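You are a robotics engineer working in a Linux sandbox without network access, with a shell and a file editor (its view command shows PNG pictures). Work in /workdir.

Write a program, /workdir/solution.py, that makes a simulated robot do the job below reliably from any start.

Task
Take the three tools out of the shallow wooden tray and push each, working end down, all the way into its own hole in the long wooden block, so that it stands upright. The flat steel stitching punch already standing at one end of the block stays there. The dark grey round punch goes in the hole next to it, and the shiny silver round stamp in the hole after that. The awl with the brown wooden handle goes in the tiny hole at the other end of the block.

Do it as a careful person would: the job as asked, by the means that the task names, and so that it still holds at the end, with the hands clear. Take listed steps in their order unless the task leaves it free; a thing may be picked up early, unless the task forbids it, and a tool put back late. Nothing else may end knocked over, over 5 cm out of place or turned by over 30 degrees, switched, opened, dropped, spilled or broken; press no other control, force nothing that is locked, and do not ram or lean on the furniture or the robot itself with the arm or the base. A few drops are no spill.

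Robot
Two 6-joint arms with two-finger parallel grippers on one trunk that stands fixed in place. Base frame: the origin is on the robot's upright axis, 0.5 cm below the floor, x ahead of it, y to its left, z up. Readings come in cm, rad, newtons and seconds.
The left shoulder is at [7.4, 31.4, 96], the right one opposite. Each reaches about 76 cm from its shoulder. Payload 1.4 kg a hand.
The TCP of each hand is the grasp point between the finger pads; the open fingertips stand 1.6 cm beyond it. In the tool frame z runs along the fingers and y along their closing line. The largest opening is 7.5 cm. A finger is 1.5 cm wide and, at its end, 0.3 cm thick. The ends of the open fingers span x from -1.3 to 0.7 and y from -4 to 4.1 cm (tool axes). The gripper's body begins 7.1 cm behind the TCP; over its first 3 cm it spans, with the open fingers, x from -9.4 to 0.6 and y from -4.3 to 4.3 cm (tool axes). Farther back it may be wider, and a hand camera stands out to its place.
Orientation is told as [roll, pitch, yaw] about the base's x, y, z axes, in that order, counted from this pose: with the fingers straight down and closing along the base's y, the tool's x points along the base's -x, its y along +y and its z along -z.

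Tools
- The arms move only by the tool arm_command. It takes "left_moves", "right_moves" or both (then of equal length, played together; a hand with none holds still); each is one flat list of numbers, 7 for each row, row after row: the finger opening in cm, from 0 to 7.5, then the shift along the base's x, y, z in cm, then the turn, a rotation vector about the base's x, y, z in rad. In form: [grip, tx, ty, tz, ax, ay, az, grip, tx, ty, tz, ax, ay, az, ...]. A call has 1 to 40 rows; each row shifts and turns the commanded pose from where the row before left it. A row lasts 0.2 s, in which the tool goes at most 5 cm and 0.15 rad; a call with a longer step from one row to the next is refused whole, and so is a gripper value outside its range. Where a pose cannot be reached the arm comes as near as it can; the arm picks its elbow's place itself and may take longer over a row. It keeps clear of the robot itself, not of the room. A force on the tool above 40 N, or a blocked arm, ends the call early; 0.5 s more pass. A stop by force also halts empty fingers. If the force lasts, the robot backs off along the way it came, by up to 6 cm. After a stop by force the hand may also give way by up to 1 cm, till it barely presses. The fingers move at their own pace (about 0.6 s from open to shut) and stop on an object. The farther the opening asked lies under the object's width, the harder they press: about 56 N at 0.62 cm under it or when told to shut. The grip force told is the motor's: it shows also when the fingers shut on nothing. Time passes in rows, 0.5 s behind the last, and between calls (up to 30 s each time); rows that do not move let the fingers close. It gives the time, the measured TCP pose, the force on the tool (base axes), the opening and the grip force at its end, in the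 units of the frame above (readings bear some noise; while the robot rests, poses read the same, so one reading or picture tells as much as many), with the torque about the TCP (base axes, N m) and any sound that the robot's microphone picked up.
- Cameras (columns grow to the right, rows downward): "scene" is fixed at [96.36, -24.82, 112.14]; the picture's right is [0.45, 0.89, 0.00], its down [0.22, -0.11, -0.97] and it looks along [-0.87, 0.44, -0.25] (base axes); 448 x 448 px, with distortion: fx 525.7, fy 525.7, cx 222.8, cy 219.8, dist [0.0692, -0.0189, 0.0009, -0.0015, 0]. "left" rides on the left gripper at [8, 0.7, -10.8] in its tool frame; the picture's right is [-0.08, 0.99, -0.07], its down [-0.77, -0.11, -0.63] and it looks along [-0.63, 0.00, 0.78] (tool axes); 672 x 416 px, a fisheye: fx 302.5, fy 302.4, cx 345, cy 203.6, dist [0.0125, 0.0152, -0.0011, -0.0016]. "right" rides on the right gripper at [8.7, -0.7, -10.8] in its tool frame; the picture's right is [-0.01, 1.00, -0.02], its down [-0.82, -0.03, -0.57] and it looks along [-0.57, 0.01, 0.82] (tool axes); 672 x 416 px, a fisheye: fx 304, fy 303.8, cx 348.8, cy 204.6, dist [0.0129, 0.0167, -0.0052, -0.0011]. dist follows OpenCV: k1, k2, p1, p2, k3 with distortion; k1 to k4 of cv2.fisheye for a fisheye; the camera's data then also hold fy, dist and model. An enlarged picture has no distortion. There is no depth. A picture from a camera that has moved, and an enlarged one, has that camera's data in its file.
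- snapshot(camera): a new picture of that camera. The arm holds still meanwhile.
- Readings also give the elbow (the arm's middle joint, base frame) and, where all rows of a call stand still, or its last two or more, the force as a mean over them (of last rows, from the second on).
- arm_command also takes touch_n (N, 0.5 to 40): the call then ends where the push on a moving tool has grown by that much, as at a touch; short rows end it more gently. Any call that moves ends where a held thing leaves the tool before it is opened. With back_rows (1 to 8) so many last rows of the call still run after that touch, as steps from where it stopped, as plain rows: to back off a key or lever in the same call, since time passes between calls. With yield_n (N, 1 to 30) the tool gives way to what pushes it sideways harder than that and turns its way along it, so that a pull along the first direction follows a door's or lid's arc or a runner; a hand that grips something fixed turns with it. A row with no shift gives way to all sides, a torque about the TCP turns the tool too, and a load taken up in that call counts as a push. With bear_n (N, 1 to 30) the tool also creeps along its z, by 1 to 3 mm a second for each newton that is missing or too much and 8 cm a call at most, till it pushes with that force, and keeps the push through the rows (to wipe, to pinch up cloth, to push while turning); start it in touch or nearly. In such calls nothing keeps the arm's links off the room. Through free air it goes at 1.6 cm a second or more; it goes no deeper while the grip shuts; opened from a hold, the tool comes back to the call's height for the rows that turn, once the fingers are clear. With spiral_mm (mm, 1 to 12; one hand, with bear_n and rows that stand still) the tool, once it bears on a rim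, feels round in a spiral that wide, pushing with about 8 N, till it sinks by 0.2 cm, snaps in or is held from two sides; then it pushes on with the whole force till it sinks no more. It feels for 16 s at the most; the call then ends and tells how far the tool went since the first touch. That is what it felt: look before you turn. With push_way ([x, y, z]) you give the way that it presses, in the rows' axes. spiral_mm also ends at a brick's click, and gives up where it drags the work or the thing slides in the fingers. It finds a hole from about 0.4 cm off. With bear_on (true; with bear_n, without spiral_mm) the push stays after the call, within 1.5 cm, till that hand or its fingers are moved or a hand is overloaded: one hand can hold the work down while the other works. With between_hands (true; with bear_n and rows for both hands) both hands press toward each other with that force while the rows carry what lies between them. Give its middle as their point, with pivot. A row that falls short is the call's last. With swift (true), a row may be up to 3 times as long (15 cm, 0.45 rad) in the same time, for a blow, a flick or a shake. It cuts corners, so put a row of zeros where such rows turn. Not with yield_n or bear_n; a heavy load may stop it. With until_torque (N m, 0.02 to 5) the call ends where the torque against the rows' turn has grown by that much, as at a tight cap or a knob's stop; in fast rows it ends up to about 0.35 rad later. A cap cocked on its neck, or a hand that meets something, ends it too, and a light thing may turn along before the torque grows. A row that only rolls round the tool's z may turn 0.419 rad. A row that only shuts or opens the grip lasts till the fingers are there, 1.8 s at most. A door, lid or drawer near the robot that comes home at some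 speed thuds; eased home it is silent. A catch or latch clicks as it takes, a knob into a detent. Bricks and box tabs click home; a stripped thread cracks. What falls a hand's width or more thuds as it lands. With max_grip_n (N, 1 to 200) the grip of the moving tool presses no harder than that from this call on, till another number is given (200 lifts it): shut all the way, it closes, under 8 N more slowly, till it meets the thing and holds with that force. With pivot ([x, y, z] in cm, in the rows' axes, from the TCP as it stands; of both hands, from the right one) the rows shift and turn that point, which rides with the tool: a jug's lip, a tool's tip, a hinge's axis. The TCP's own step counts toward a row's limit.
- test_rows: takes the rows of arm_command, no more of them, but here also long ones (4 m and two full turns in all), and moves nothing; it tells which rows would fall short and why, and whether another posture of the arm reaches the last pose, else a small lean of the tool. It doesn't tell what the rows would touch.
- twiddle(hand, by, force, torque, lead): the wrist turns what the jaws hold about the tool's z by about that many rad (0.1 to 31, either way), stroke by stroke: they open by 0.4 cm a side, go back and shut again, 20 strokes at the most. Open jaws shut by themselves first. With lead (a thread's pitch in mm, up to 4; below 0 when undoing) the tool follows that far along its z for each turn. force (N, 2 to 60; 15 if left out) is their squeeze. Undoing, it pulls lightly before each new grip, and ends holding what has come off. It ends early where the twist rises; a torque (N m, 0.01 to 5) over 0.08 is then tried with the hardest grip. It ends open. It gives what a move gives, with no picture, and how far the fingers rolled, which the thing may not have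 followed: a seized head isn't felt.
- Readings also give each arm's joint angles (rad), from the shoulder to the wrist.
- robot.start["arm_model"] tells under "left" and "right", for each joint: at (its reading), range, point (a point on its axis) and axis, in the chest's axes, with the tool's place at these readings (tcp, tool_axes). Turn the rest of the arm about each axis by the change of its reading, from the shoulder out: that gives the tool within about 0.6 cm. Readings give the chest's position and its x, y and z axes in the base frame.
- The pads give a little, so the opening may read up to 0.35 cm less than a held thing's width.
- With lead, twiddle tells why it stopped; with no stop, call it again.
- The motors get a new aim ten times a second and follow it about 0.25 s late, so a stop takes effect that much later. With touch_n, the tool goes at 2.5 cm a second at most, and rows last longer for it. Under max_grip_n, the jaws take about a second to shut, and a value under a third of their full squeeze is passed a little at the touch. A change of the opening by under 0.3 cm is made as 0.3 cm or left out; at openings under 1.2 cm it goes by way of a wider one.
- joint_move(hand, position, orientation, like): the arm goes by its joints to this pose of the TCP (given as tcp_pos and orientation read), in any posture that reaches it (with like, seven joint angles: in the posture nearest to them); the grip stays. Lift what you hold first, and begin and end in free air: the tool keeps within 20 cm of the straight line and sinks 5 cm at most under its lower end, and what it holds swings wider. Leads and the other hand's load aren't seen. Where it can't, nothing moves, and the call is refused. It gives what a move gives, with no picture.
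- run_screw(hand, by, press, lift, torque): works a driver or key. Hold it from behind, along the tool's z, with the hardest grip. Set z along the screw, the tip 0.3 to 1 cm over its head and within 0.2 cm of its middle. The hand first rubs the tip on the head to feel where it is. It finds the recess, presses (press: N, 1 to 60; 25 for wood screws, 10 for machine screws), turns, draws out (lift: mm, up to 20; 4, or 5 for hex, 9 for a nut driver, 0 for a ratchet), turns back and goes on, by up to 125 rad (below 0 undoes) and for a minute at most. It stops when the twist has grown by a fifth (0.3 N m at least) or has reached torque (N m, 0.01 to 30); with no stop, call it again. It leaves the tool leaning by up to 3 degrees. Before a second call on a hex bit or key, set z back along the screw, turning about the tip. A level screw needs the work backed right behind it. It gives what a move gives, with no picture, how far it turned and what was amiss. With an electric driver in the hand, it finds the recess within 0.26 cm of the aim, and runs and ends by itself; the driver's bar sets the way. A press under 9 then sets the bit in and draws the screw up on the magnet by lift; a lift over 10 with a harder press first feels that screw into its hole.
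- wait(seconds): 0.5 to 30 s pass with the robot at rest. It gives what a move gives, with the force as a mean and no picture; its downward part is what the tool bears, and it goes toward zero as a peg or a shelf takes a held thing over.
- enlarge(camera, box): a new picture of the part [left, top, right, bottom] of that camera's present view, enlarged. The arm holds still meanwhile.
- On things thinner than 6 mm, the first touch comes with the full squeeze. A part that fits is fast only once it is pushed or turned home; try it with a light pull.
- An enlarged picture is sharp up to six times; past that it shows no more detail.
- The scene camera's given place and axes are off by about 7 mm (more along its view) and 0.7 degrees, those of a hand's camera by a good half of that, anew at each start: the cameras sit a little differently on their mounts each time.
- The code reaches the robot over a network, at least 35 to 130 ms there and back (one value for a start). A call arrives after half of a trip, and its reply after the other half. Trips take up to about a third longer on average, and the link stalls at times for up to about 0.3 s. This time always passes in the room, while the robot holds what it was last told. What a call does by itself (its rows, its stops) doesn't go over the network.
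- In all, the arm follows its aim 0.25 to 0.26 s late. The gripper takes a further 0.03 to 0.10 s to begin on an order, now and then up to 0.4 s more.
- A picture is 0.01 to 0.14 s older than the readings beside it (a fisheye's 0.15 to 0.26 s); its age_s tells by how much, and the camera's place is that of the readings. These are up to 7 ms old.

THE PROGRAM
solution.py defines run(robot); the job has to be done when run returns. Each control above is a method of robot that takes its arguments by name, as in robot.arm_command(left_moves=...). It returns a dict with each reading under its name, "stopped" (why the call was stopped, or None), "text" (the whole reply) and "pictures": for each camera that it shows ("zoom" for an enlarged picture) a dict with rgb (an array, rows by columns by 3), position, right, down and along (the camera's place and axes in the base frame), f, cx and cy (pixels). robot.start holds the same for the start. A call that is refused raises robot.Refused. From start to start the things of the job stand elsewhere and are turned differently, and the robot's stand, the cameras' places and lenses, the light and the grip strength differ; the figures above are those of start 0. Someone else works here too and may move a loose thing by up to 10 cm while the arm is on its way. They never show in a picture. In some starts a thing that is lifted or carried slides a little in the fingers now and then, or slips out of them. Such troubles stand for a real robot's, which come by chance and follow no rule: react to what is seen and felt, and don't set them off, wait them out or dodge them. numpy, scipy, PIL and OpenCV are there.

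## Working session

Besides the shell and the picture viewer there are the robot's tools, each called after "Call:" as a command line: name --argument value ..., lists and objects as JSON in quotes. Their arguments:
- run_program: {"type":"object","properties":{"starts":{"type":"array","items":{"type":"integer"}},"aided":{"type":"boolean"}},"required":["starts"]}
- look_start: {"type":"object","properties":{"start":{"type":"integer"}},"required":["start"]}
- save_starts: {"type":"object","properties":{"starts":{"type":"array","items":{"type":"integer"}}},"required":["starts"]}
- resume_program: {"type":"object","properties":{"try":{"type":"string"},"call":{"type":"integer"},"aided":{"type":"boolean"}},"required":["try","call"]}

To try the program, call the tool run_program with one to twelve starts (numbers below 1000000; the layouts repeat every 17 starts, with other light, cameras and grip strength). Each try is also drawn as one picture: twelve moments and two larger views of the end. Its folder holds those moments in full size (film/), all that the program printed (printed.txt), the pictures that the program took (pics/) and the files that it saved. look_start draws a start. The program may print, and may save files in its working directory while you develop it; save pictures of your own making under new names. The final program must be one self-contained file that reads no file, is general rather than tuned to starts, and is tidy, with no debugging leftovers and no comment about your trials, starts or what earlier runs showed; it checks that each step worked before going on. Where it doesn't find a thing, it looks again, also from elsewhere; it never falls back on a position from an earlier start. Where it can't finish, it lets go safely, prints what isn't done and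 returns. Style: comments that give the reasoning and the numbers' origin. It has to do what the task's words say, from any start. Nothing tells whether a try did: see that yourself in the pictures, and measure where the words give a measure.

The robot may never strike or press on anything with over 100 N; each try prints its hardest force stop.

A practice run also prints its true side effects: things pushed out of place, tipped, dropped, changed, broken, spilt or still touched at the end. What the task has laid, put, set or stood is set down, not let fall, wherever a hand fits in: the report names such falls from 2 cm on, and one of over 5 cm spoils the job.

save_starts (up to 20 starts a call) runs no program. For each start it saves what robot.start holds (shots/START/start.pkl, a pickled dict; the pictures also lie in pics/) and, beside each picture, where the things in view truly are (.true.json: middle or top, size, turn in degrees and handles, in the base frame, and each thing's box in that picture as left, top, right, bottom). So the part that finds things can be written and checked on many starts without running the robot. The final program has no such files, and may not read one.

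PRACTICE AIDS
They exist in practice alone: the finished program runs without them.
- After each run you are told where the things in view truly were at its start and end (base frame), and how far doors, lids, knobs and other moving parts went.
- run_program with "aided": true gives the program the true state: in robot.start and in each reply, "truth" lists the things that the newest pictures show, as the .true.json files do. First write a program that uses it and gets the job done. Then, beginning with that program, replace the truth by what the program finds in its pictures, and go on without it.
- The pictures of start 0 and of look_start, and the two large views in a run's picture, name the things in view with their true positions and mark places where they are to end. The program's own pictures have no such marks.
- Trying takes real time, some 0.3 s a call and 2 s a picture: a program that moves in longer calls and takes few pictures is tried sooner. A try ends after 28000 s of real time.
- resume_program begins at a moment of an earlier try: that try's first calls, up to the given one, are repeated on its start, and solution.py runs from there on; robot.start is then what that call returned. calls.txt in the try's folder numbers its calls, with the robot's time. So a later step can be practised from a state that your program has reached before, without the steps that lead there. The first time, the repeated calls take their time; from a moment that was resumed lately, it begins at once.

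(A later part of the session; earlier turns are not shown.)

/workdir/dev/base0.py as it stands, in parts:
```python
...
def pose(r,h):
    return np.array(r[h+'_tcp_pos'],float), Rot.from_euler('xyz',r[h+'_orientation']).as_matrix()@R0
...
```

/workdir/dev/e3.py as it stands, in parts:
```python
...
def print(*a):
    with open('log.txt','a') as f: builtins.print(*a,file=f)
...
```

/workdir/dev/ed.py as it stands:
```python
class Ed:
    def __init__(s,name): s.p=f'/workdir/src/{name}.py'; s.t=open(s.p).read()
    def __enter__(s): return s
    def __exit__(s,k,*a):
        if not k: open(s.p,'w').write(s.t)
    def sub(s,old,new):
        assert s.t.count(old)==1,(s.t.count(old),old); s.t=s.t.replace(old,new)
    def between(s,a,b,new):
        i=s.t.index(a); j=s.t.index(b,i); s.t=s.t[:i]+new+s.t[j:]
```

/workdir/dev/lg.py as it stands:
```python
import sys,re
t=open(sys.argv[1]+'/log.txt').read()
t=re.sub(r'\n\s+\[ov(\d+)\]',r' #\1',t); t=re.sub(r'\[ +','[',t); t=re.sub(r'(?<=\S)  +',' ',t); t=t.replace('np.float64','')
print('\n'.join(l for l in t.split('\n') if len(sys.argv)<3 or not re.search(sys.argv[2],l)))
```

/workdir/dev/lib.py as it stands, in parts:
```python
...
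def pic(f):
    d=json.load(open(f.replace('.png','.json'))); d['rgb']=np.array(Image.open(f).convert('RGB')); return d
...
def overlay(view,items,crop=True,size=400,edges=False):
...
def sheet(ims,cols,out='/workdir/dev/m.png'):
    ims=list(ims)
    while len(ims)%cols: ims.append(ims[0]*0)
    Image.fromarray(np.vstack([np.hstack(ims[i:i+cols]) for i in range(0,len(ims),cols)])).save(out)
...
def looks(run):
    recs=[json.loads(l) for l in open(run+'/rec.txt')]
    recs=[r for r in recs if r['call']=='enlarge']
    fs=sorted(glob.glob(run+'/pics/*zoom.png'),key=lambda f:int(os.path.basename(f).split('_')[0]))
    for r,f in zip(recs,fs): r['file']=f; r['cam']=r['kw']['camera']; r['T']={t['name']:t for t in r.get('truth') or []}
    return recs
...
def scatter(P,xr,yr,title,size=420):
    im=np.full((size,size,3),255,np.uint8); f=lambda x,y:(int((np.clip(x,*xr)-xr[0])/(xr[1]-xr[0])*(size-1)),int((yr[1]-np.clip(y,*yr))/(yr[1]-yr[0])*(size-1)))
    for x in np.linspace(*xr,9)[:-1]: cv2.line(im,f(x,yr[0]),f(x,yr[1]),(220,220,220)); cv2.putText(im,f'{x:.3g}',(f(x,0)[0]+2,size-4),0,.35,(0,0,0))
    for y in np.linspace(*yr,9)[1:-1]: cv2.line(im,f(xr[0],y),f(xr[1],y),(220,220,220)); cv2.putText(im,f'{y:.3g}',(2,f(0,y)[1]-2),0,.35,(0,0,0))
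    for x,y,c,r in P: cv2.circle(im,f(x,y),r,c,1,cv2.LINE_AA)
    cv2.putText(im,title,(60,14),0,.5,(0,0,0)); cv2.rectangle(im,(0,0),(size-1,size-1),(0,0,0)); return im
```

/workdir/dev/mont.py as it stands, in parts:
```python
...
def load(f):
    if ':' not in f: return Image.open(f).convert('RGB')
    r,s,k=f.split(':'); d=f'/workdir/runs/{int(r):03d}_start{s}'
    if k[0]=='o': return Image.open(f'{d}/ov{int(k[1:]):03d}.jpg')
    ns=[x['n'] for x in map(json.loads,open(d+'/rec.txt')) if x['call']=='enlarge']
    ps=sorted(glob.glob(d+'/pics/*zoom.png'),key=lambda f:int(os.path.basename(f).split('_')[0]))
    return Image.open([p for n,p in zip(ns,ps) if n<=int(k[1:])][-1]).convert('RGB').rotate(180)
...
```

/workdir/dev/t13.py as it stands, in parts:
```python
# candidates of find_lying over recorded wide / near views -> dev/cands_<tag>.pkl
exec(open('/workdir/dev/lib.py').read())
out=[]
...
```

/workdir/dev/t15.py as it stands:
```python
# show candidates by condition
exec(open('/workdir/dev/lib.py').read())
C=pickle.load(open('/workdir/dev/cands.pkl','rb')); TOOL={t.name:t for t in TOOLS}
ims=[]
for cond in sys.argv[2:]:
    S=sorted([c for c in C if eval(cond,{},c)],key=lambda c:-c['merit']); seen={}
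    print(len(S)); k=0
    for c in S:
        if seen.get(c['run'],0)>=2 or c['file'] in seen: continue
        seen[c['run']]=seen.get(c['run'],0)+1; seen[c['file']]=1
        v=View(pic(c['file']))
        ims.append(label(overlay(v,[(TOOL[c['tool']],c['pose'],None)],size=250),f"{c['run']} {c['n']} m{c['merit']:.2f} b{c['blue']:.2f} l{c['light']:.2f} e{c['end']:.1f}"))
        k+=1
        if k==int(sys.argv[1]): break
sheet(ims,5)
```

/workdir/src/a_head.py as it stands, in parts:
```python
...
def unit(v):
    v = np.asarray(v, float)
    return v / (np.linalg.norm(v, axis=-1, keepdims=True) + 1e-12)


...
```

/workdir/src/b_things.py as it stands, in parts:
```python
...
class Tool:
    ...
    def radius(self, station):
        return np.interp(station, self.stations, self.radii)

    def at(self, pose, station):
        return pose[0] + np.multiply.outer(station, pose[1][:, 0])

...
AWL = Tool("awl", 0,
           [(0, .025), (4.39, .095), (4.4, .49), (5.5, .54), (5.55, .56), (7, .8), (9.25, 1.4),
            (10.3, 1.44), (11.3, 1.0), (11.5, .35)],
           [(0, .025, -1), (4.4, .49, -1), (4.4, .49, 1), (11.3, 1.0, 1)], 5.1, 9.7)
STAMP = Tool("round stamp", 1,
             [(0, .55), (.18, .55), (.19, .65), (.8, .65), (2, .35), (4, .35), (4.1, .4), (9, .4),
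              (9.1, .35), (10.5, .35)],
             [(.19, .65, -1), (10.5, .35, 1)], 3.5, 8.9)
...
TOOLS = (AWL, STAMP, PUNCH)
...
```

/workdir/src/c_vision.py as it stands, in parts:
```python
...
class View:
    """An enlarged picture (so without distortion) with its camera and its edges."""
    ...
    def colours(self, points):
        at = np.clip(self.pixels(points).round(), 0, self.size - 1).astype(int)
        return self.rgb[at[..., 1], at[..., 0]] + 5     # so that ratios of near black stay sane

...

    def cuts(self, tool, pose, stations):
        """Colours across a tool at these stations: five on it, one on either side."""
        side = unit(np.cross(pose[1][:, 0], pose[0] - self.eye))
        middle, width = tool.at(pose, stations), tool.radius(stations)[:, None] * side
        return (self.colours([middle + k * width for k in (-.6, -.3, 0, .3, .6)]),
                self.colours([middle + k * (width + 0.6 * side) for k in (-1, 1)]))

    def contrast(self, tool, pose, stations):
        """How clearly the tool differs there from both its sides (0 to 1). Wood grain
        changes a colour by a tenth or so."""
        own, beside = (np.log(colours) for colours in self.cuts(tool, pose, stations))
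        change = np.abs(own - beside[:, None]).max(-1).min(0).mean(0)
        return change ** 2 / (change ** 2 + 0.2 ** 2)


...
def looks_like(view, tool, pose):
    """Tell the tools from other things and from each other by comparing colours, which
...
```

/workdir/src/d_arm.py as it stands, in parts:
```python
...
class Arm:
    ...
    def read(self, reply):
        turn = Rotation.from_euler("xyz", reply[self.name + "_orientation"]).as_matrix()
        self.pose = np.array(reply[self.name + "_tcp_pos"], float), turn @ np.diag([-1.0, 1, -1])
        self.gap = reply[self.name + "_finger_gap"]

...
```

```bash
cd /workdir && python dev/st.py 016 | cut -c1-420
```

```text
016_start101 cal ['0.68', '0.83'] ["END 380.4 ['awl', 'round punch', 'round stamp']"]
    awl   M.93/.34 G.84 d0.0 L1.25 M.76/.24 G.83 R2.73 hhhhiP | S0.59 B0.98 z-3.3 lean3
    stamp M1.15/.85 G.99 d-0.6 L0.65 M1.03/.78 G.95 R0.68 hiP | S0.79 B0.86 z-3.2 lean1
    punch M1.27/.99 G1.26 d-0.2 L0.90 M1.04/.72 G1.03 R0.90 hhiP I.53 I.99 I.85 | S0.91 B0.85 z-3.1 lean5
016_start110 cal ['0.8', '0.76'] ["END 383.6 ['awl', 'round punch', 'round stamp']"]
    awl   M.6/.39 G.78 d-0.0 L1.18 M.76/.24 G.87 R2.74 hhiP | S0.61 B0.97 z-3.2 lean1
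    stamp M.82/.68 G.87 d-1.0 L1.06 G.86 d-1.0 L0.62 M.96/.77 G.84 R0.67 hhhiP | S0.76 B0.86 z-3.1 lean1
    punch M.81/.67 G.96 d-0.4 L0.91 M1.17/.84 G1.10 R0.91 hiP I.78 I.97 I.84 | S0.83 B0.83 z-3.0 lean0
016_start111 cal ['0.78', '0.85'] ["END 874.4 ['awl', 'round punch']"]
    awl   M.91/.4 G.97 d-0.5 L1.00 {slip} <<25 awl slipped out of fingers>> M.93/.42 G.93 d-0.4 L1.24 M.78/.31 G.74 R2.73 hhiP | S0.64 B0.96 z-3.2 lean1
    stamp M.74/.66 G.83 d-0.8 L0.65 M.65/.66 G.58 R0.94 <<100 right hand got no firm hold of stamp>> M.6/.68 G.54 R0.79 <<121 what looked like stamp not between fin>> <<128 what looked like stamp not between fin>> <<135 what looked like stamp not between fin>> <<142 what looked like stamp not between fin>> <<149 what looked like stamp not between fin>> h <<159 stamp not to be seen at its hole>> <<167 what looked like
    punch M1.1/.84 G1.08 d-0.3 L0.92 M.91/.67 G1.22 R0.92 hiP I.78 I.97 | S0.86 B0.88 z-3.1 lean1
    awl  
    stamp <<243 stamp no longer seen>> <<262 stamp no longer seen>> <<281 stamp no longer seen>> <<305 stamp no longer seen>> M.63/.59 G.55 d-1.3 G.44 {351 None ['heard: click']} d-1.6 G.52 d-1.5 G.66 d-1.5 <<357 fingers do not get hold of stamp>> <<360 stamp lies no hand can take >> <<362 stamp lies no hand can take >> <<364 stamp lies no hand can take >> <<368 stamp lies no hand can take >> <<372 stamp lies no hand
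    punch I.80 I.97
016_start114 cal ['0.73', '0.85'] ["END 341.3 ['awl', 'round punch', 'round stamp']"]
    awl   M.84/.37 G.92 d0.0 L1.23 M.87/.27 G.90 R2.75 hhiP | S0.64 B0.97 z-3.2 lean1
    stamp M1.02/.83 G1.15 d-0.5 L0.66 M1.07/.85 G.99 R0.66 hihP | S0.53 B0.86 z-3.2 lean0
    punch M1.26/.98 G1.27 d-0.3 L0.92 M1.06/.69 G.87 R0.90 hiP I.83 I.97 I.84 | S0.89 B0.84 z-3.2 lean1
016_start115 cal ['0.71', '0.67'] ["END 405.5 ['awl', 'round punch', 'round stamp']"]
    awl   M.87/.31 G.88 d-0.2 L1.11 M.92/.33 G.67 R2.71 hhiP | S0.65 B0.98 z-3.1 lean6
    stamp M1.18/.87 G1.24 d-0.1 L0.65 M.95/.72 G.82 R0.63 hhhiP | S0.67 B0.85 z-3.2 lean1
    punch <<120 punch no longer seen>> <<124 punch no longer seen>> M1.14/.91 G.12 <<135 punch no longer seen>> M1.12/.9 G1.14 d-0.1 L0.90 M1.22/.86 G.94 R0.88 hhhiP I.73 I.96 I.77 | S0.83 B0.83 z-3.2 lean0
016_start116 cal ['0.8', '0.87'] ["END 340.4 ['awl', 'round punch', 'round stamp']"]
    awl   M.83/.38 G.92 d-0.3 L1.36 M.81/.29 G.81 R2.67 hhiP | S0.66 B0.97 z-3.1 lean6
    stamp M1.08/.85 G1.20 d-0.5 L0.65 M.84/.68 G.91 R0.65 hiP | S0.78 B0.86 z-3.2 lean1
    punch <<107 punch no longer seen>> M1.14/.89 G1.12 d-0.0 L0.90 M.99/.62 G.98 R0.90 hhhiP I.68 I.99 I.92 | S0.86 B0.83 z-3.2 lean0
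016_start117 cal ['0.83', '0.85'] ["END 685.4 ['round stamp', 'awl', 'round punch']"]
    awl   M1.04/.4 G1.09 d-0.7 L0.00 G.81 d-0.4 L0.00 G.90 d-0.4 {slip} L0.00 G.84 d-0.6 L0.00 <<40 fingers do not get hold of awl>> M.98/.4 G.93 d-0.4 L0.00 G.36 <<57 awl no longer seen>> M.82/.26 G.80 d-0.4 L1.32 M.83/.31 G.68 R2.68 hiP | S0.64 B0.96 z-3.1 lean9
    stamp M.77/.71 G.63 d-0.4 L0.64 M.56/.53 G.55 R1.02 <<130 right hand got no firm hold of stamp>> M.74/.74 G.78 R1.00 <<143 right hand got no firm hold of stamp>> M.55/.57 G.52 R0.90 <<156 right hand got no firm hold of stamp>> M.63/.64 G.63 R0.90 <<169 right hand got no firm hold of stamp>> <<170 there no place to lay stamp down>> LAY
    punch M1.16/.9 G1.15 d-0.3 L0.92 M1.17/.8 G1.19 R0.90 hhhiP I.74 I.97 | S0.82 B0.88 z-3.1 lean1
    awl  
    stamp M1.05/.8 G1.09 d-0.4 L0.64 M.94/.79 G.92 R0.64 hhh <<280 stamp not to be seen at its hole>> hhihiP | S0.44 B0.76 z-3.2 lean1
    punch I.70 I.74 I.97
016_start118 cal ['0.86', '0.77'] ["END 389.9 ['awl', 'round punch', 'round stamp']"]
    awl   M.88/.38 G.76 d0.1 L1.29 M.8/.27 G.88 R2.74 hhiP | S0.64 B0.98 z-3.3 lean1
    stamp M1.08/.85 G.86 d-0.7 L0.63 M.91/.78 G.99 R0.67 hhP | S0.54 B0.86 z-3.2 lean0
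    punch M1.25/.94 G1.19 d-0.1 L0.93 M.95/.67 G1.15 R0.93 hiP I.78 I.97 I.86 | S0.89 B0.85 z-3.2 lean0
```

```bash
cd /workdir && for s in 111 117; do python dev/lg.py runs/016_start$s 'travel' | grep -A15 -m1 "===== round stamp" | cut -c1-150; done
```

```text
===== round stamp 150.8
    lying round stamp ((0.98), array([44.5, -1.9, 79.5])) ((0.98), array([44.7, -2. , 79. ]))
  grasp left 3.5 (-1, -15) 0 0.62
    lying round stamp ((1.01), array([44.3, -0.9, 80.4])) ((0.97), array([44.7, -1.2, 79.5]))
  grasp left 3.5 (1, 25) 0 1.07
  posts [array([-3.5, -2. ]), array([3.5, -2. ])] [2.5, 2.5]
measure [(0.74), (0.66)] [44.76 -1.65 80.12] [-0.84 -0.59 1.5 ] [0.94 -0.35 0.04] [0.2 -3.14 0.4 ] #022 #023
  grasp left 3.5 (1, 25) 0 1.07
glance 0.83 [-0.27 0.03 0.12] [0.13 -0.02 0.3 ] #024
down [-0.29 -0.04 -0.79] [-5.3, 3.2, 3.0]
  take left 0.65 [-5.3, 3.6, 2.4] [-0.2, 1.1, -3.1]
  handover [41.59 4.48 94.12] [0.48 -0.84 0.26] 0.54 2.28 4 [-0.58 0.33 1.58 0.61 -0.28 0.38] [0.26 0.58 1.56 0.46 0.96 0.92]
  posts [array([7., -4.]), array([0., -4.])] [(2.5), 2.5]
measure [(0.65), (0.66)] [43.64 2.78 94.79] [0.7 0.41 2.41] [0.56 -0.77 0.3 ] [4.49 3.19 -3.24] #025 #026
glance 0.58 [0.8 -0.08 0.27] [0.48 -0.03 -0.34] #027
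  take right 0.94 [0.8, -1.4, -2.1] [-5.1, -1.7, 0.1]
===== round stamp 208.6
    lying round stamp ((1.13), array([47.7, -2.3, 78.8])) ((1.07), array([47.1, -1.7, 80. ]))
  grasp left 3.5 (-1, -15) 0 0.34
    lying round stamp ((1.07), array([47.2, -1. , 79.8])) ((1.03), array([46.8, -0.9, 80.5]))
  grasp left 3.5 (1, 25) 0 1.02
  posts [array([-3.5, -2. ]), array([3.5, -2. ])] [2.5, 2.5]
measure [(0.77), (0.71)] [47.07 -1.46 80.77] [-0.87 -0.46 0.47] [0.95 -0.3 0.04] [-0.01 0.41 -0.03] #027 #028
  grasp left 3.5 (1, 25) 0 0.99
glance 0.63 [-0.28 -0.12 0.1 ] [-1.1 0.44 -2.63] #029
down [-0.26 0.01 -0.39] [-5.9, 4.7, 2.0]
  take left 0.64 [-3.7, 3.3, 1.3] [0.0, 1.0, -2.5]
  handover [44. 4.41 93.84] [0.48 -0.84 0.26] 0.53 1.95 4 [-0.55 0.43 1.46 0.65 -0.3 0.4 ] [0.25 0.67 1.41 0.53 0.97 0.9 ]
  posts [array([7., -4.]), array([0., -4.])] [2.5, 2.5]
measure [(0.56), (0.53)] [45.99 1.85 94.57] [0.61 0.39 1.34] [0.4 -0.88 0.26] [-1.97 -5.32 1.42] #030 #031
glance 0.55 [0.42 -0.1 0.01] [-0.98 0.07 0.67] #032
  take right 1.02 [1.7, -0.7, -2.2] [-3.8, -1.0, 0.0]
```

```bash
cd /workdir && cat dev/mont.py; python - <<'EOF'
exec(open('dev/lib.py').read())
ims=[]
for s,o in ((111,22),(117,27)):
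    d=f'runs/016_start{s}'; L=looks(d); F=[json.loads(l) for l in open(d+'/fits.txt')]
    k=F[o-1]['look']
    print([L[i]['n'] for i in (k-4,k-3,k-2,k-1)])
    for i in (k-4,k-3): ims.append(cv2.resize(pic(L[i]['file'])['rgb'][::-1,::-1],(400,400),interpolation=cv2.INTER_AREA))
    for f in (F[o],F[o+4]):
        v=View(pic(L[f['look']-1]['file'])); v.eye=np.array(f['eye'])
        ims.append(np.ascontiguousarray(overlay(v,[(STAMP,(np.array(f['items'][0][1]),np.array(f['items'][0][2])),None)])[::-1,::-1]))
sheet(ims,4)
EOF
```

```text
import sys,json,glob,os
from PIL import Image, ImageDraw
# usage: mont.py cols width items... ; item = file | run:start:oNN (overlay) | run:start:cNN (picture of call NN or the last before)
out='/workdir/dev/m.png'; cols,w=int(sys.argv[1]),int(sys.argv[2]); fs=sys.argv[3:]
if os.path.exists(out): os.remove(out)
def load(f):
    if ':' not in f: return Image.open(f).convert('RGB')
    r,s,k=f.split(':'); d=f'/workdir/runs/{int(r):03d}_start{s}'
    if k[0]=='o': return Image.open(f'{d}/ov{int(k[1:]):03d}.jpg')
    ns=[x['n'] for x in map(json.loads,open(d+'/rec.txt')) if x['call']=='enlarge']
    ps=sorted(glob.glob(d+'/pics/*zoom.png'),key=lambda f:int(os.path.basename(f).split('_')[0]))
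    return Image.open([p for n,p in zip(ns,ps) if n<=int(k[1:])][-1]).convert('RGB').rotate(180)
ims=[load(f) for f in fs]
ims=[im.resize((w,int(im.height*w/im.width)),Image.LANCZOS) if im.width!=w else im for im in ims]
rows=[ims[i:i+cols] for i in range(0,len(ims),cols)]
H=sum(max(i.height for i in r) for r in rows)
M=Image.new('RGB',(w*min(cols,len(ims)),H)); y=0;k=0
for r in rows:
    for j,im in enumerate(r):
        M.paste(im,(j*w,y)); ImageDraw.Draw(M).text((j*w+2,y+2),fs[k].replace('runs/','').replace('pics/','').replace('.png','')[-34:],fill=(0,255,255)); k+=1
    y+=max(i.height for i in r)
M.save(out)
[77, 79, 82, 84]
[107, 109, 112, 114]
```

View /workdir/dev/m.png

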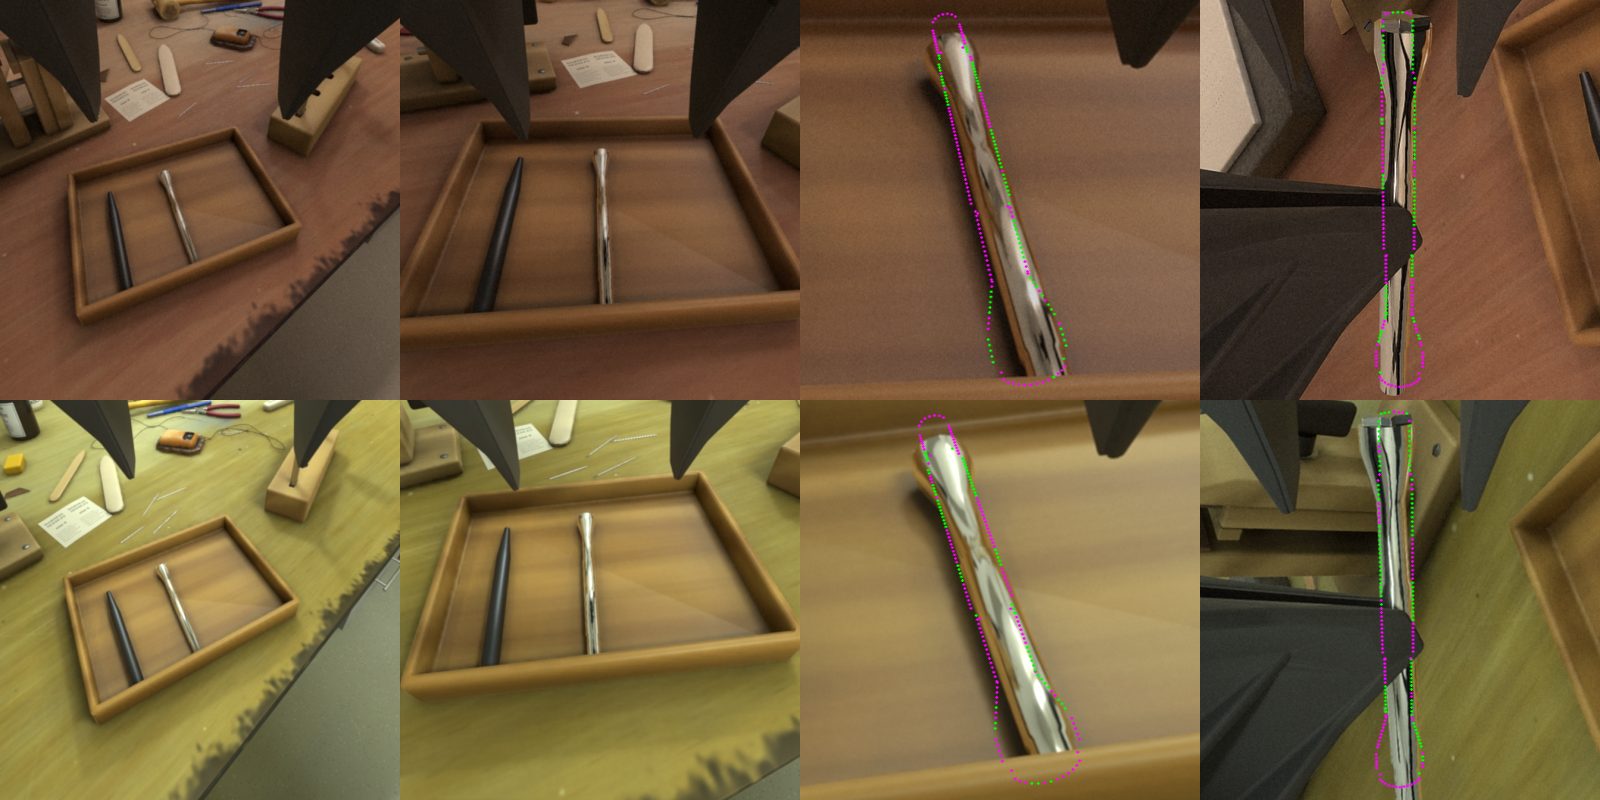

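```bash
cd /workdir && python dev/lg.py runs/016_start111 'travel|  block|posts' | awk '/lay down/{print} /===== round stamp/{n++} n==2' | grep -v "lying round stamp$" | cut -c1-150 | head -42; python dev/mont.py 4 380 016:111:c241 016:111:c243 016:111:c262 016:111:c281 016:111:c305 016:111:c335 016:111:c345 016:111:c360
```

```text
  lay down 16 [50.2 -3.67 80.34]
===== round stamp 615.6
    lying round stamp ((0.64), array([46.5, -4.6, 84.6]))
    lying round stamp ((0.78), array([46.9, -5.6, 80.4])) ((0.7), array([47.3, -5.7, 82.4]))
  grasp left 3.5 (1, 25) 0 0.91
TROUBLE 243 627.4 the round stamp is no longer where it was seen
    lying round stamp ((0.7), array([48.5, -2.8, 84.5]))
    lying round stamp ((0.64), array([47.2, -5.2, 81.2])) ((0.59), array([47.7, -6. , 82.6]))
    lying round stamp ((0.73), array([46.6, -5.6, 80.5]))
  grasp left 3.5 (1, 25) 0 0.92
    lying round stamp ((0.68), array([49.7, -6.3, 80.2]))
TROUBLE 262 666.1 the round stamp is no longer where it was seen
    lying round stamp ((0.81), array([47.1, -5.7, 80. ]))
  grasp left 3.5 (1, 25) 0 0.92
TROUBLE 281 704.8 the round stamp is no longer where it was seen
    lying round stamp ((0.7), array([46.8, -5.7, 82.1]))
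    lying round stamp ((1.1), array([48.6, -5.2, 83.2])) ((0.88), array([48.8, -5.3, 83.2]))
  grasp left 3.5 (1, 25) 0 0.61
    lying round stamp ((0.7), array([52.5, -6.8, 80.7])) ((0.61), array([47.2, -5. , 82.8]))
TROUBLE 305 751.6 the round stamp is no longer where it was seen
    lying round stamp ((0.72), array([48.7, -3.2, 84.5]))
    lying round stamp ((0.74), array([46. , -4.9, 81.4]))
    lying round stamp ((0.65), array([46.8, -5.7, 82.9]))
    lying round stamp ((0.69), array([47. , -5.4, 83.4]))
    lying round stamp ((0.69), array([56.7, 3.7, 83.2]))
    lying round stamp ((0.75), array([47.9, -6.8, 81.2])) ((0.74), array([48.2, -6.9, 80.9]))
    lying round stamp ((0.94), array([54. , -49.6, 85. ])) ((0.89), array([58.9, -51.4, 79. ]))
  grasp right 8.9 (-1, -25) 0 0.5
    lying round stamp ((0.85), array([54.1, -50.4, 83.5])) ((0.81), array([54.2, -50.5, 83.4]))
  grasp right 8.9 (-1, -25) 0 0.5
measure [(0.63), (0.59)] [54.63 -50.55 80.51] [0.51 0.02 3.05] [0.95 -0.28 0.13] [-0.28 -7.32 -0.62] #069 #070
  grasp right 8.9 (-1, -25) 0 0.47
glance 0.55 [0.04 -0.88 -0.02] [-0.1 0.01 -0.31] #071
down [-1.31 0.01 -1.27] [-3.5, 1.7, 4.3]
glance 0.44 [0.31 -0.18 -0.26] [-0.39 -0.03 -1.25] #072
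   !! 351 None ['heard: click']
down [-0.95 -0.14 -1.57] [-7.0, 3.5, 2.4]
glance 0.52 [-0. 0.17 -0.01] [0.54 0.16 1.75] #073
down [-0.98 -0.2 -1.47] [-8.3, 2.1, 3.7]
glance 0.66 [-1.19 -0.12 0.37] [0.01 0. 0.04] #074
down [-1.38 -0.15 -1.54] [-13.9, 5.2, 2.4]
TROUBLE 357 841.6 the fingers do not get hold of the round stamp
```

View /workdir/dev/m.png

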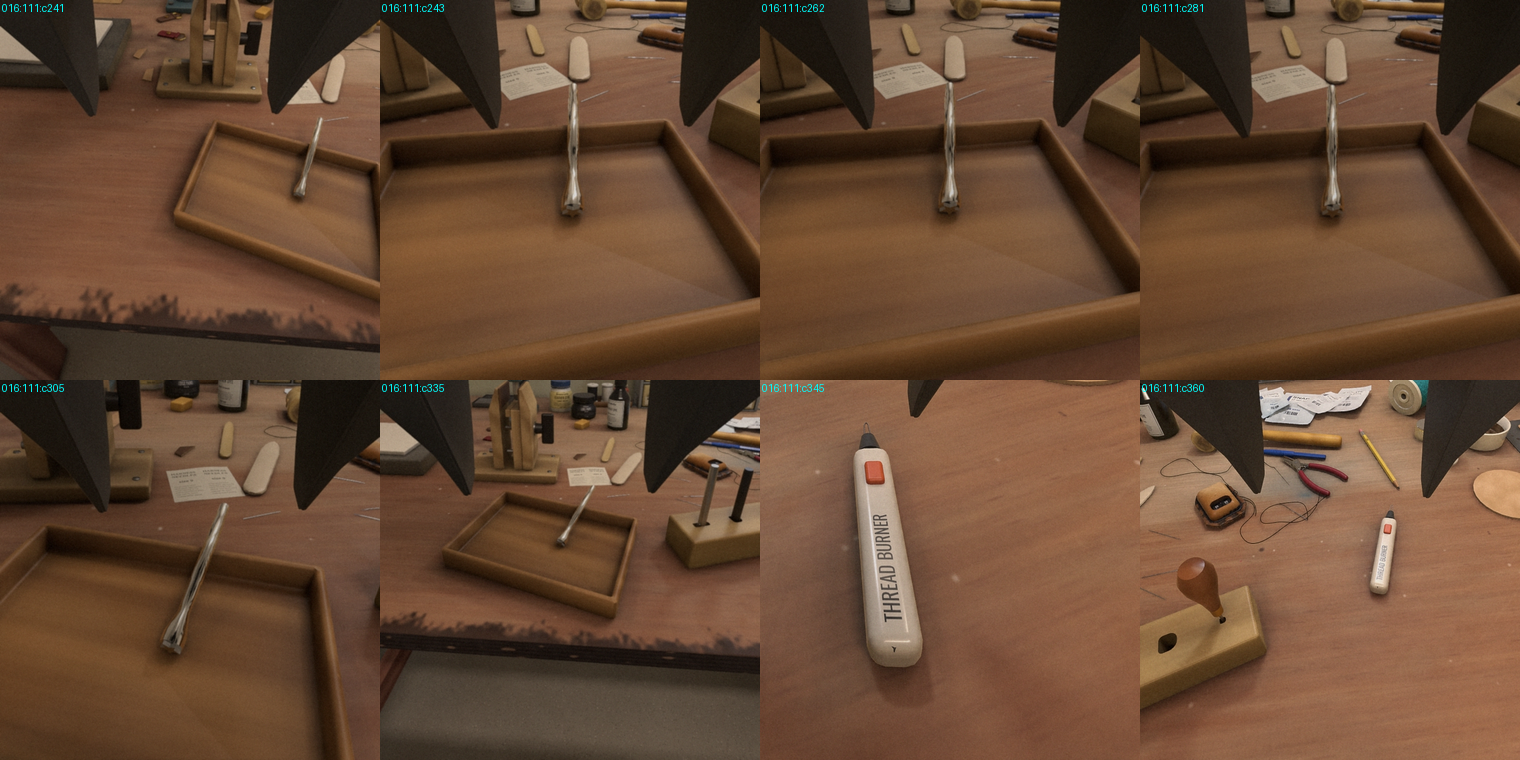

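```bash
cd /workdir && sed -i 's/n>=45/n>=int(os.environ.get("NMAX",45))/' dev/t13.py && export OMP_NUM_THREADS=1 OPENBLAS_NUM_THREADS=1; (NMAX=100 timeout 570 python dev/t13.py c '016_start111' &  timeout 570 python dev/t13.py d '016_start11[4-8]' ; wait)
cat > dev/t14.py <<'EOF'
exec(open('/workdir/dev/lib.py').read())
C=sum([pickle.load(open(f'/workdir/dev/cands_{k}.pkl','rb')) for k in 'abcd'],[])
View._find_edges=lambda s:None
cache={}
def V(f):
    if f not in cache: cache.clear(); cache[f]=View(pic(f))
    return cache[f]
TOOL={t.name:t for t in TOOLS}
for c in C:
    v=V(c['file']); tool=TOOL[c['tool']]; pose=c['pose']
    st=np.linspace(6, 9.5, 15) if tool is AWL else np.linspace(1, 7.5, 25)
    own, beside = v.cuts(tool, pose, st)
    c['blue']=np.percentile(own[...,2]/own[...,0],85)/np.percentile(beside[...,2]/beside[...,0],30,axis=1).max()
    c['light']=np.mean(own[..., 0] > 0.9 * np.median(beside[..., 0]))
    c['l2']=np.percentile(own[...,0],70)/np.median(beside[...,0],axis=1).max()
    c['l3']=np.percentile(own[...,0],70)/np.median(beside[...,0])
    c['con']=v.contrast(tool,pose,st).mean(); c['ok']=looks_like(v,tool,pose)
    c['run']=c['file'].split('/')[3][1:3]+c['run']
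def sc(name,y,yr,cond):
    return scatter([(c['merit'],c[y],(0,160,0) if c['off']<3 else (255,0,0) if c['off']<12 else (0,0,255),1 if c['wide'] else 3) for c in C if c['tool']==name and c['end']>.2 and cond(c)],(.6,1.4),yr,name+' '+y)
sheet([sc(t,y,r,f) for t in ('round stamp','round punch') for y,r,f in (('blue',(.6,2.6),lambda c:c['ok']),('light',(0,1),lambda c:c['blue']>1.25),('l2',(0,2),lambda c:c['blue']>1.25))],3)
pickle.dump(C,open('/workdir/dev/cands.pkl','wb'))
EOF
python dev/t14.py
```

```text
762
898
```

View /workdir/dev/m.png

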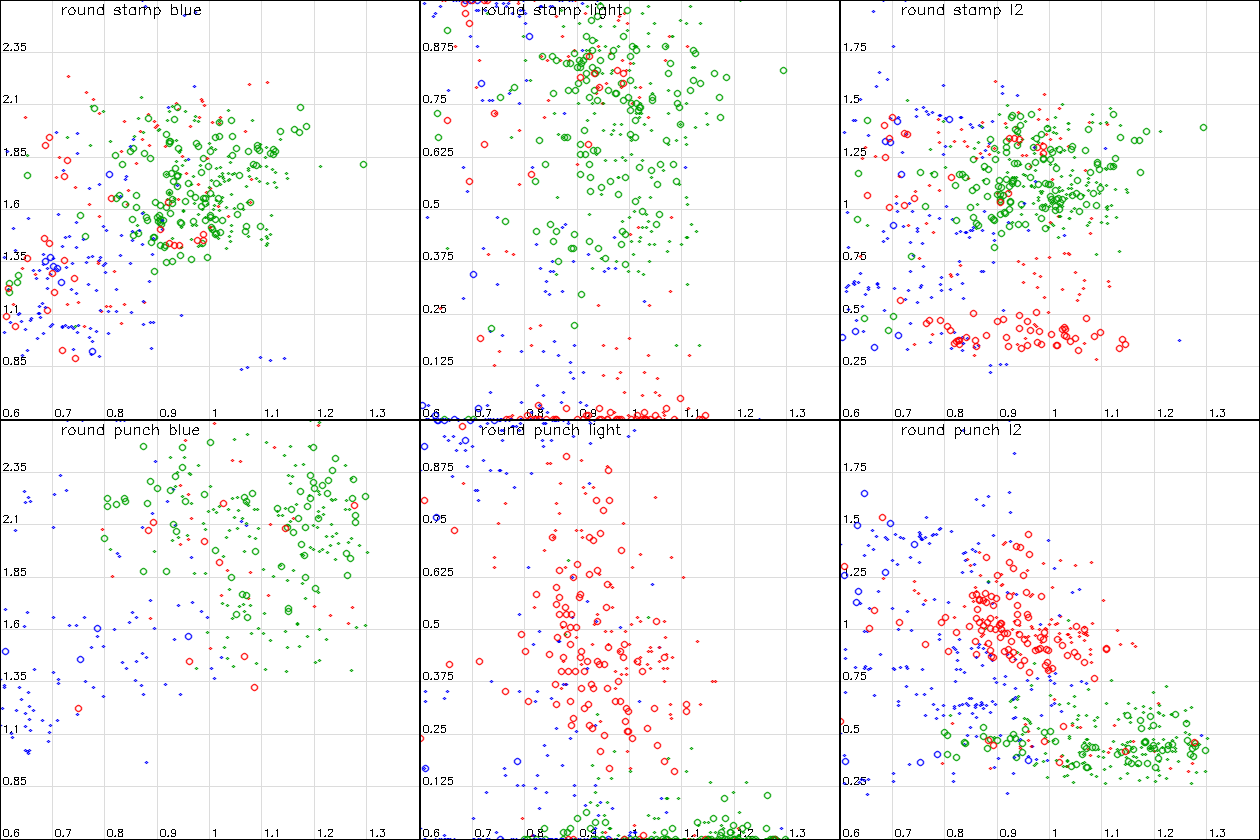

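```bash
cd /workdir && python dev/t15.py 10 "tool=='round stamp' and off>12 and l2>0.77 and end>0.2 and blue>1.3 and merit>.72 and (pose[0][1]<-40 or pose[0][0]>57 or pose[0][1]>35)" "tool=='round punch' and off>12 and l2<0.77 and end>0.2 and blue>1.3 and merit>.72 and (pose[0][1]<-40 or pose[0][0]>57 or pose[0][1]>35)" "tool=='round punch' and ((run=='16115' and n in (118,120,122,124)) or (run=='16116' and n in (105,107)))"; for s in 115 116; do python dev/lg.py runs/016_start$s 'travel' | grep -A9 -m1 "===== round punch" | cut -c1-150; done
```

```text
31
38
30
===== round punch 231.8
    lying round punch
    lying round punch ((1.2), array([41.1, 37.3, 80.3])) ((1.06), array([41. , 37.3, 80.3]))
  grasp left 3.5 (-1, 0) 0 0.61
    lying round punch
TROUBLE 120 242.8 the round punch is no longer where it was seen
    lying round punch ((1.19), array([41.4, 37.5, 79.9])) ((0.95), array([40.2, 37.4, 81.5]))
  grasp left 3.5 (-1, 0) 0 0.61
    lying round punch
TROUBLE 124 249.8 the round punch is no longer where it was seen
===== round punch 206.9
    lying round punch ((1.07), array([44. , 23.8, 82.1])) ((1.03), array([45.4, 24. , 79.8]))
  grasp left 3.5 (-1, 0) 0 0.54
    lying round punch
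TROUBLE 107 214.4 the round punch is no longer where it was seen
    lying round punch ((1.04), array([46.7, 24.2, 79.5])) ((0.98), array([46.5, 24.3, 79.5]))
  grasp left 3.5 (-1, -5) 0 0.65
    lying round punch ((1.24), array([46.8, 23.9, 80.9]))
  grasp left 3.5 (-1, -5) 0 0.62
  posts [array([-3.5, 0. ]), array([3.5, 0. ])] [2.5, 2.5]
```

View /workdir/dev/m.png

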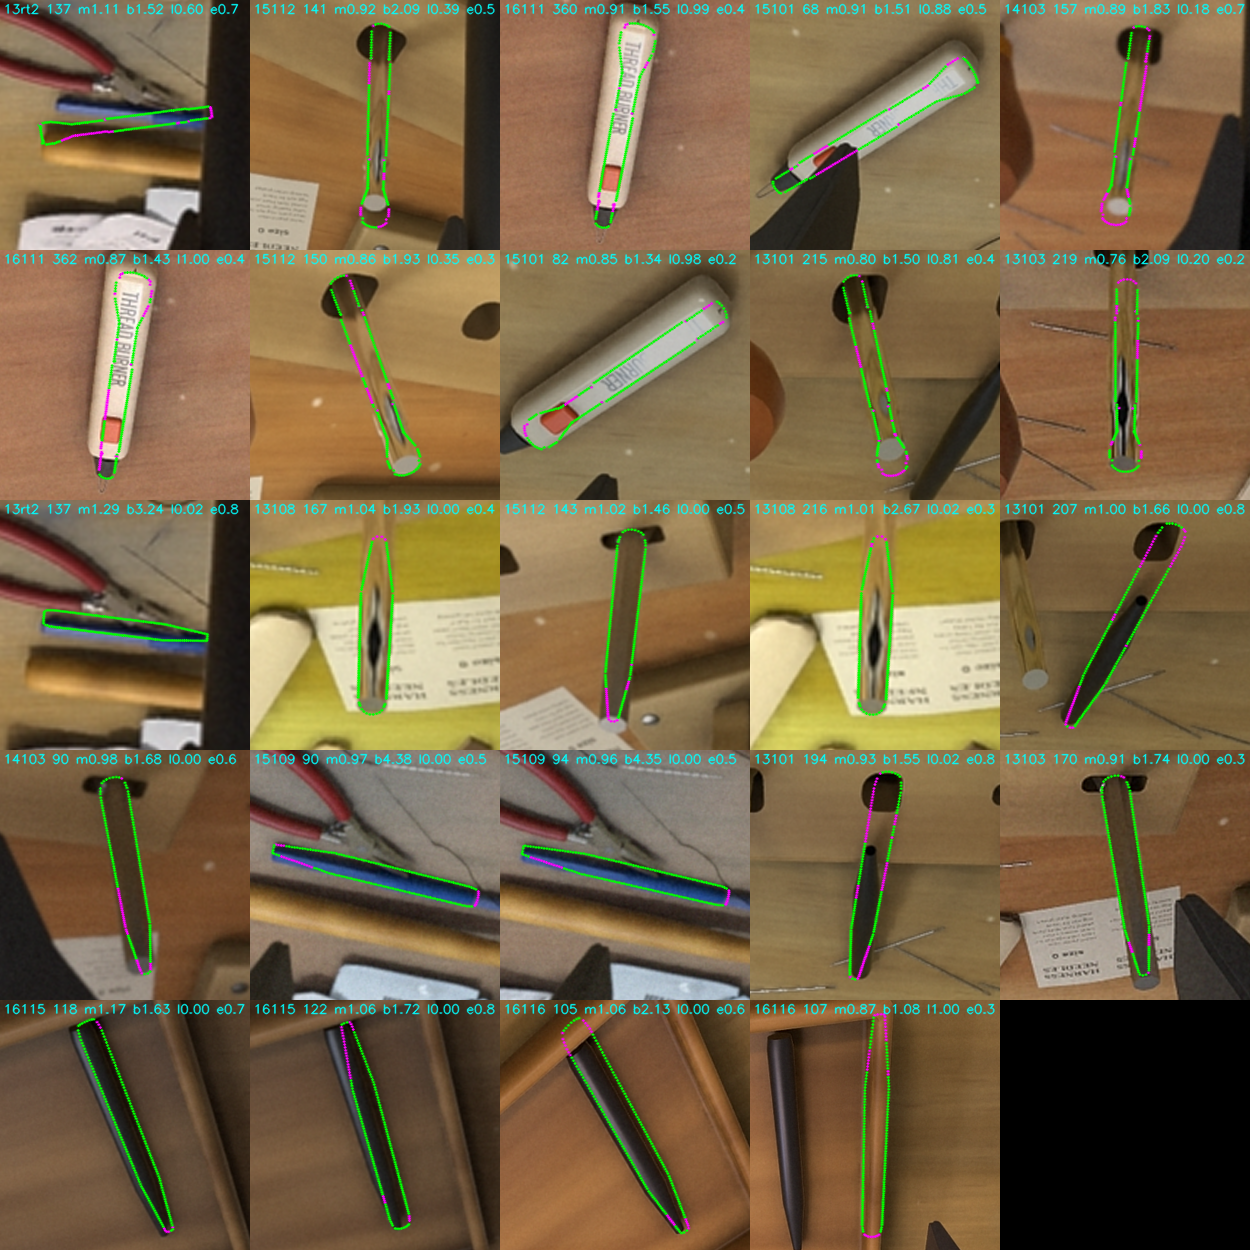

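```bash
cd /workdir && python - <<'EOF'
exec(open('dev/ed.py').read())
with Ed('c_vision') as e:
    e.between('    def cuts','    def contrast','''    def cuts(self, tool, pose, stations, aside=0.0, margin=0.6):
        """Colours across a tool at these stations: five on it, one on either side."""
        side = unit(np.cross(pose[1][:, 0], pose[0] - self.eye))
        middle, width = tool.at(pose, stations) + aside * side, tool.radius(stations)[:, None] * side
        return (self.colours([middle + k * width for k in (-.6, -.3, 0, .3, .6)]),
                self.colours([middle + k * (width + margin * side) for k in (-1, 1)]))

''')
s=open('dev/t14.py').read()
i=s.index("    own, beside = v.cuts"); j=s.index("    c['con']")
s=s[:i]+'''    R=[]
    for k in np.linspace(-.45,.45,7):
        own, beside = v.cuts(tool, pose, st, k, .3)
        R.append((np.median(own[...,2]/own[...,0])/np.percentile(beside[...,2]/beside[...,0],30,axis=1).max(),np.percentile(own[...,0],70)/np.median(beside[...,0],axis=1).max(),np.median(own[...,2]/own[...,0])))
    c['blue'],c['light'],c['abs']=max(R)
'''+s[j:]
s=s[:s.index('sheet([')]+'''sheet([sc(t,y,r,f) for t in ('round stamp','round punch') for y,r,f in (('blue',(.6,2.6),lambda c:(c['light']>.8)==(t=='round stamp')),('abs',(0,2),lambda c:c['blue']>1.25),('light',(0,2),lambda c:c['blue']>1.25))],3)
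pickle.dump(C,open('/workdir/dev/cands.pkl','wb'))
print('burner',sorted([(round(float(c['blue']),2),bool(c['wide'])) for c in C if c['tool']=='round stamp' and c['merit']>.72 and c['run'] in('16111','15101') and STAMP.middle(c['pose'])[1]<-45])[-8:])
'''
open('dev/t14.py','w').write(s)
EOF
python dev/t14.py
```

```text
burner [(1.16, True), (1.19, True), (1.22, True), (1.22, True), (1.24, True), (1.29, True), (1.29, True), (1.32, True)]
```

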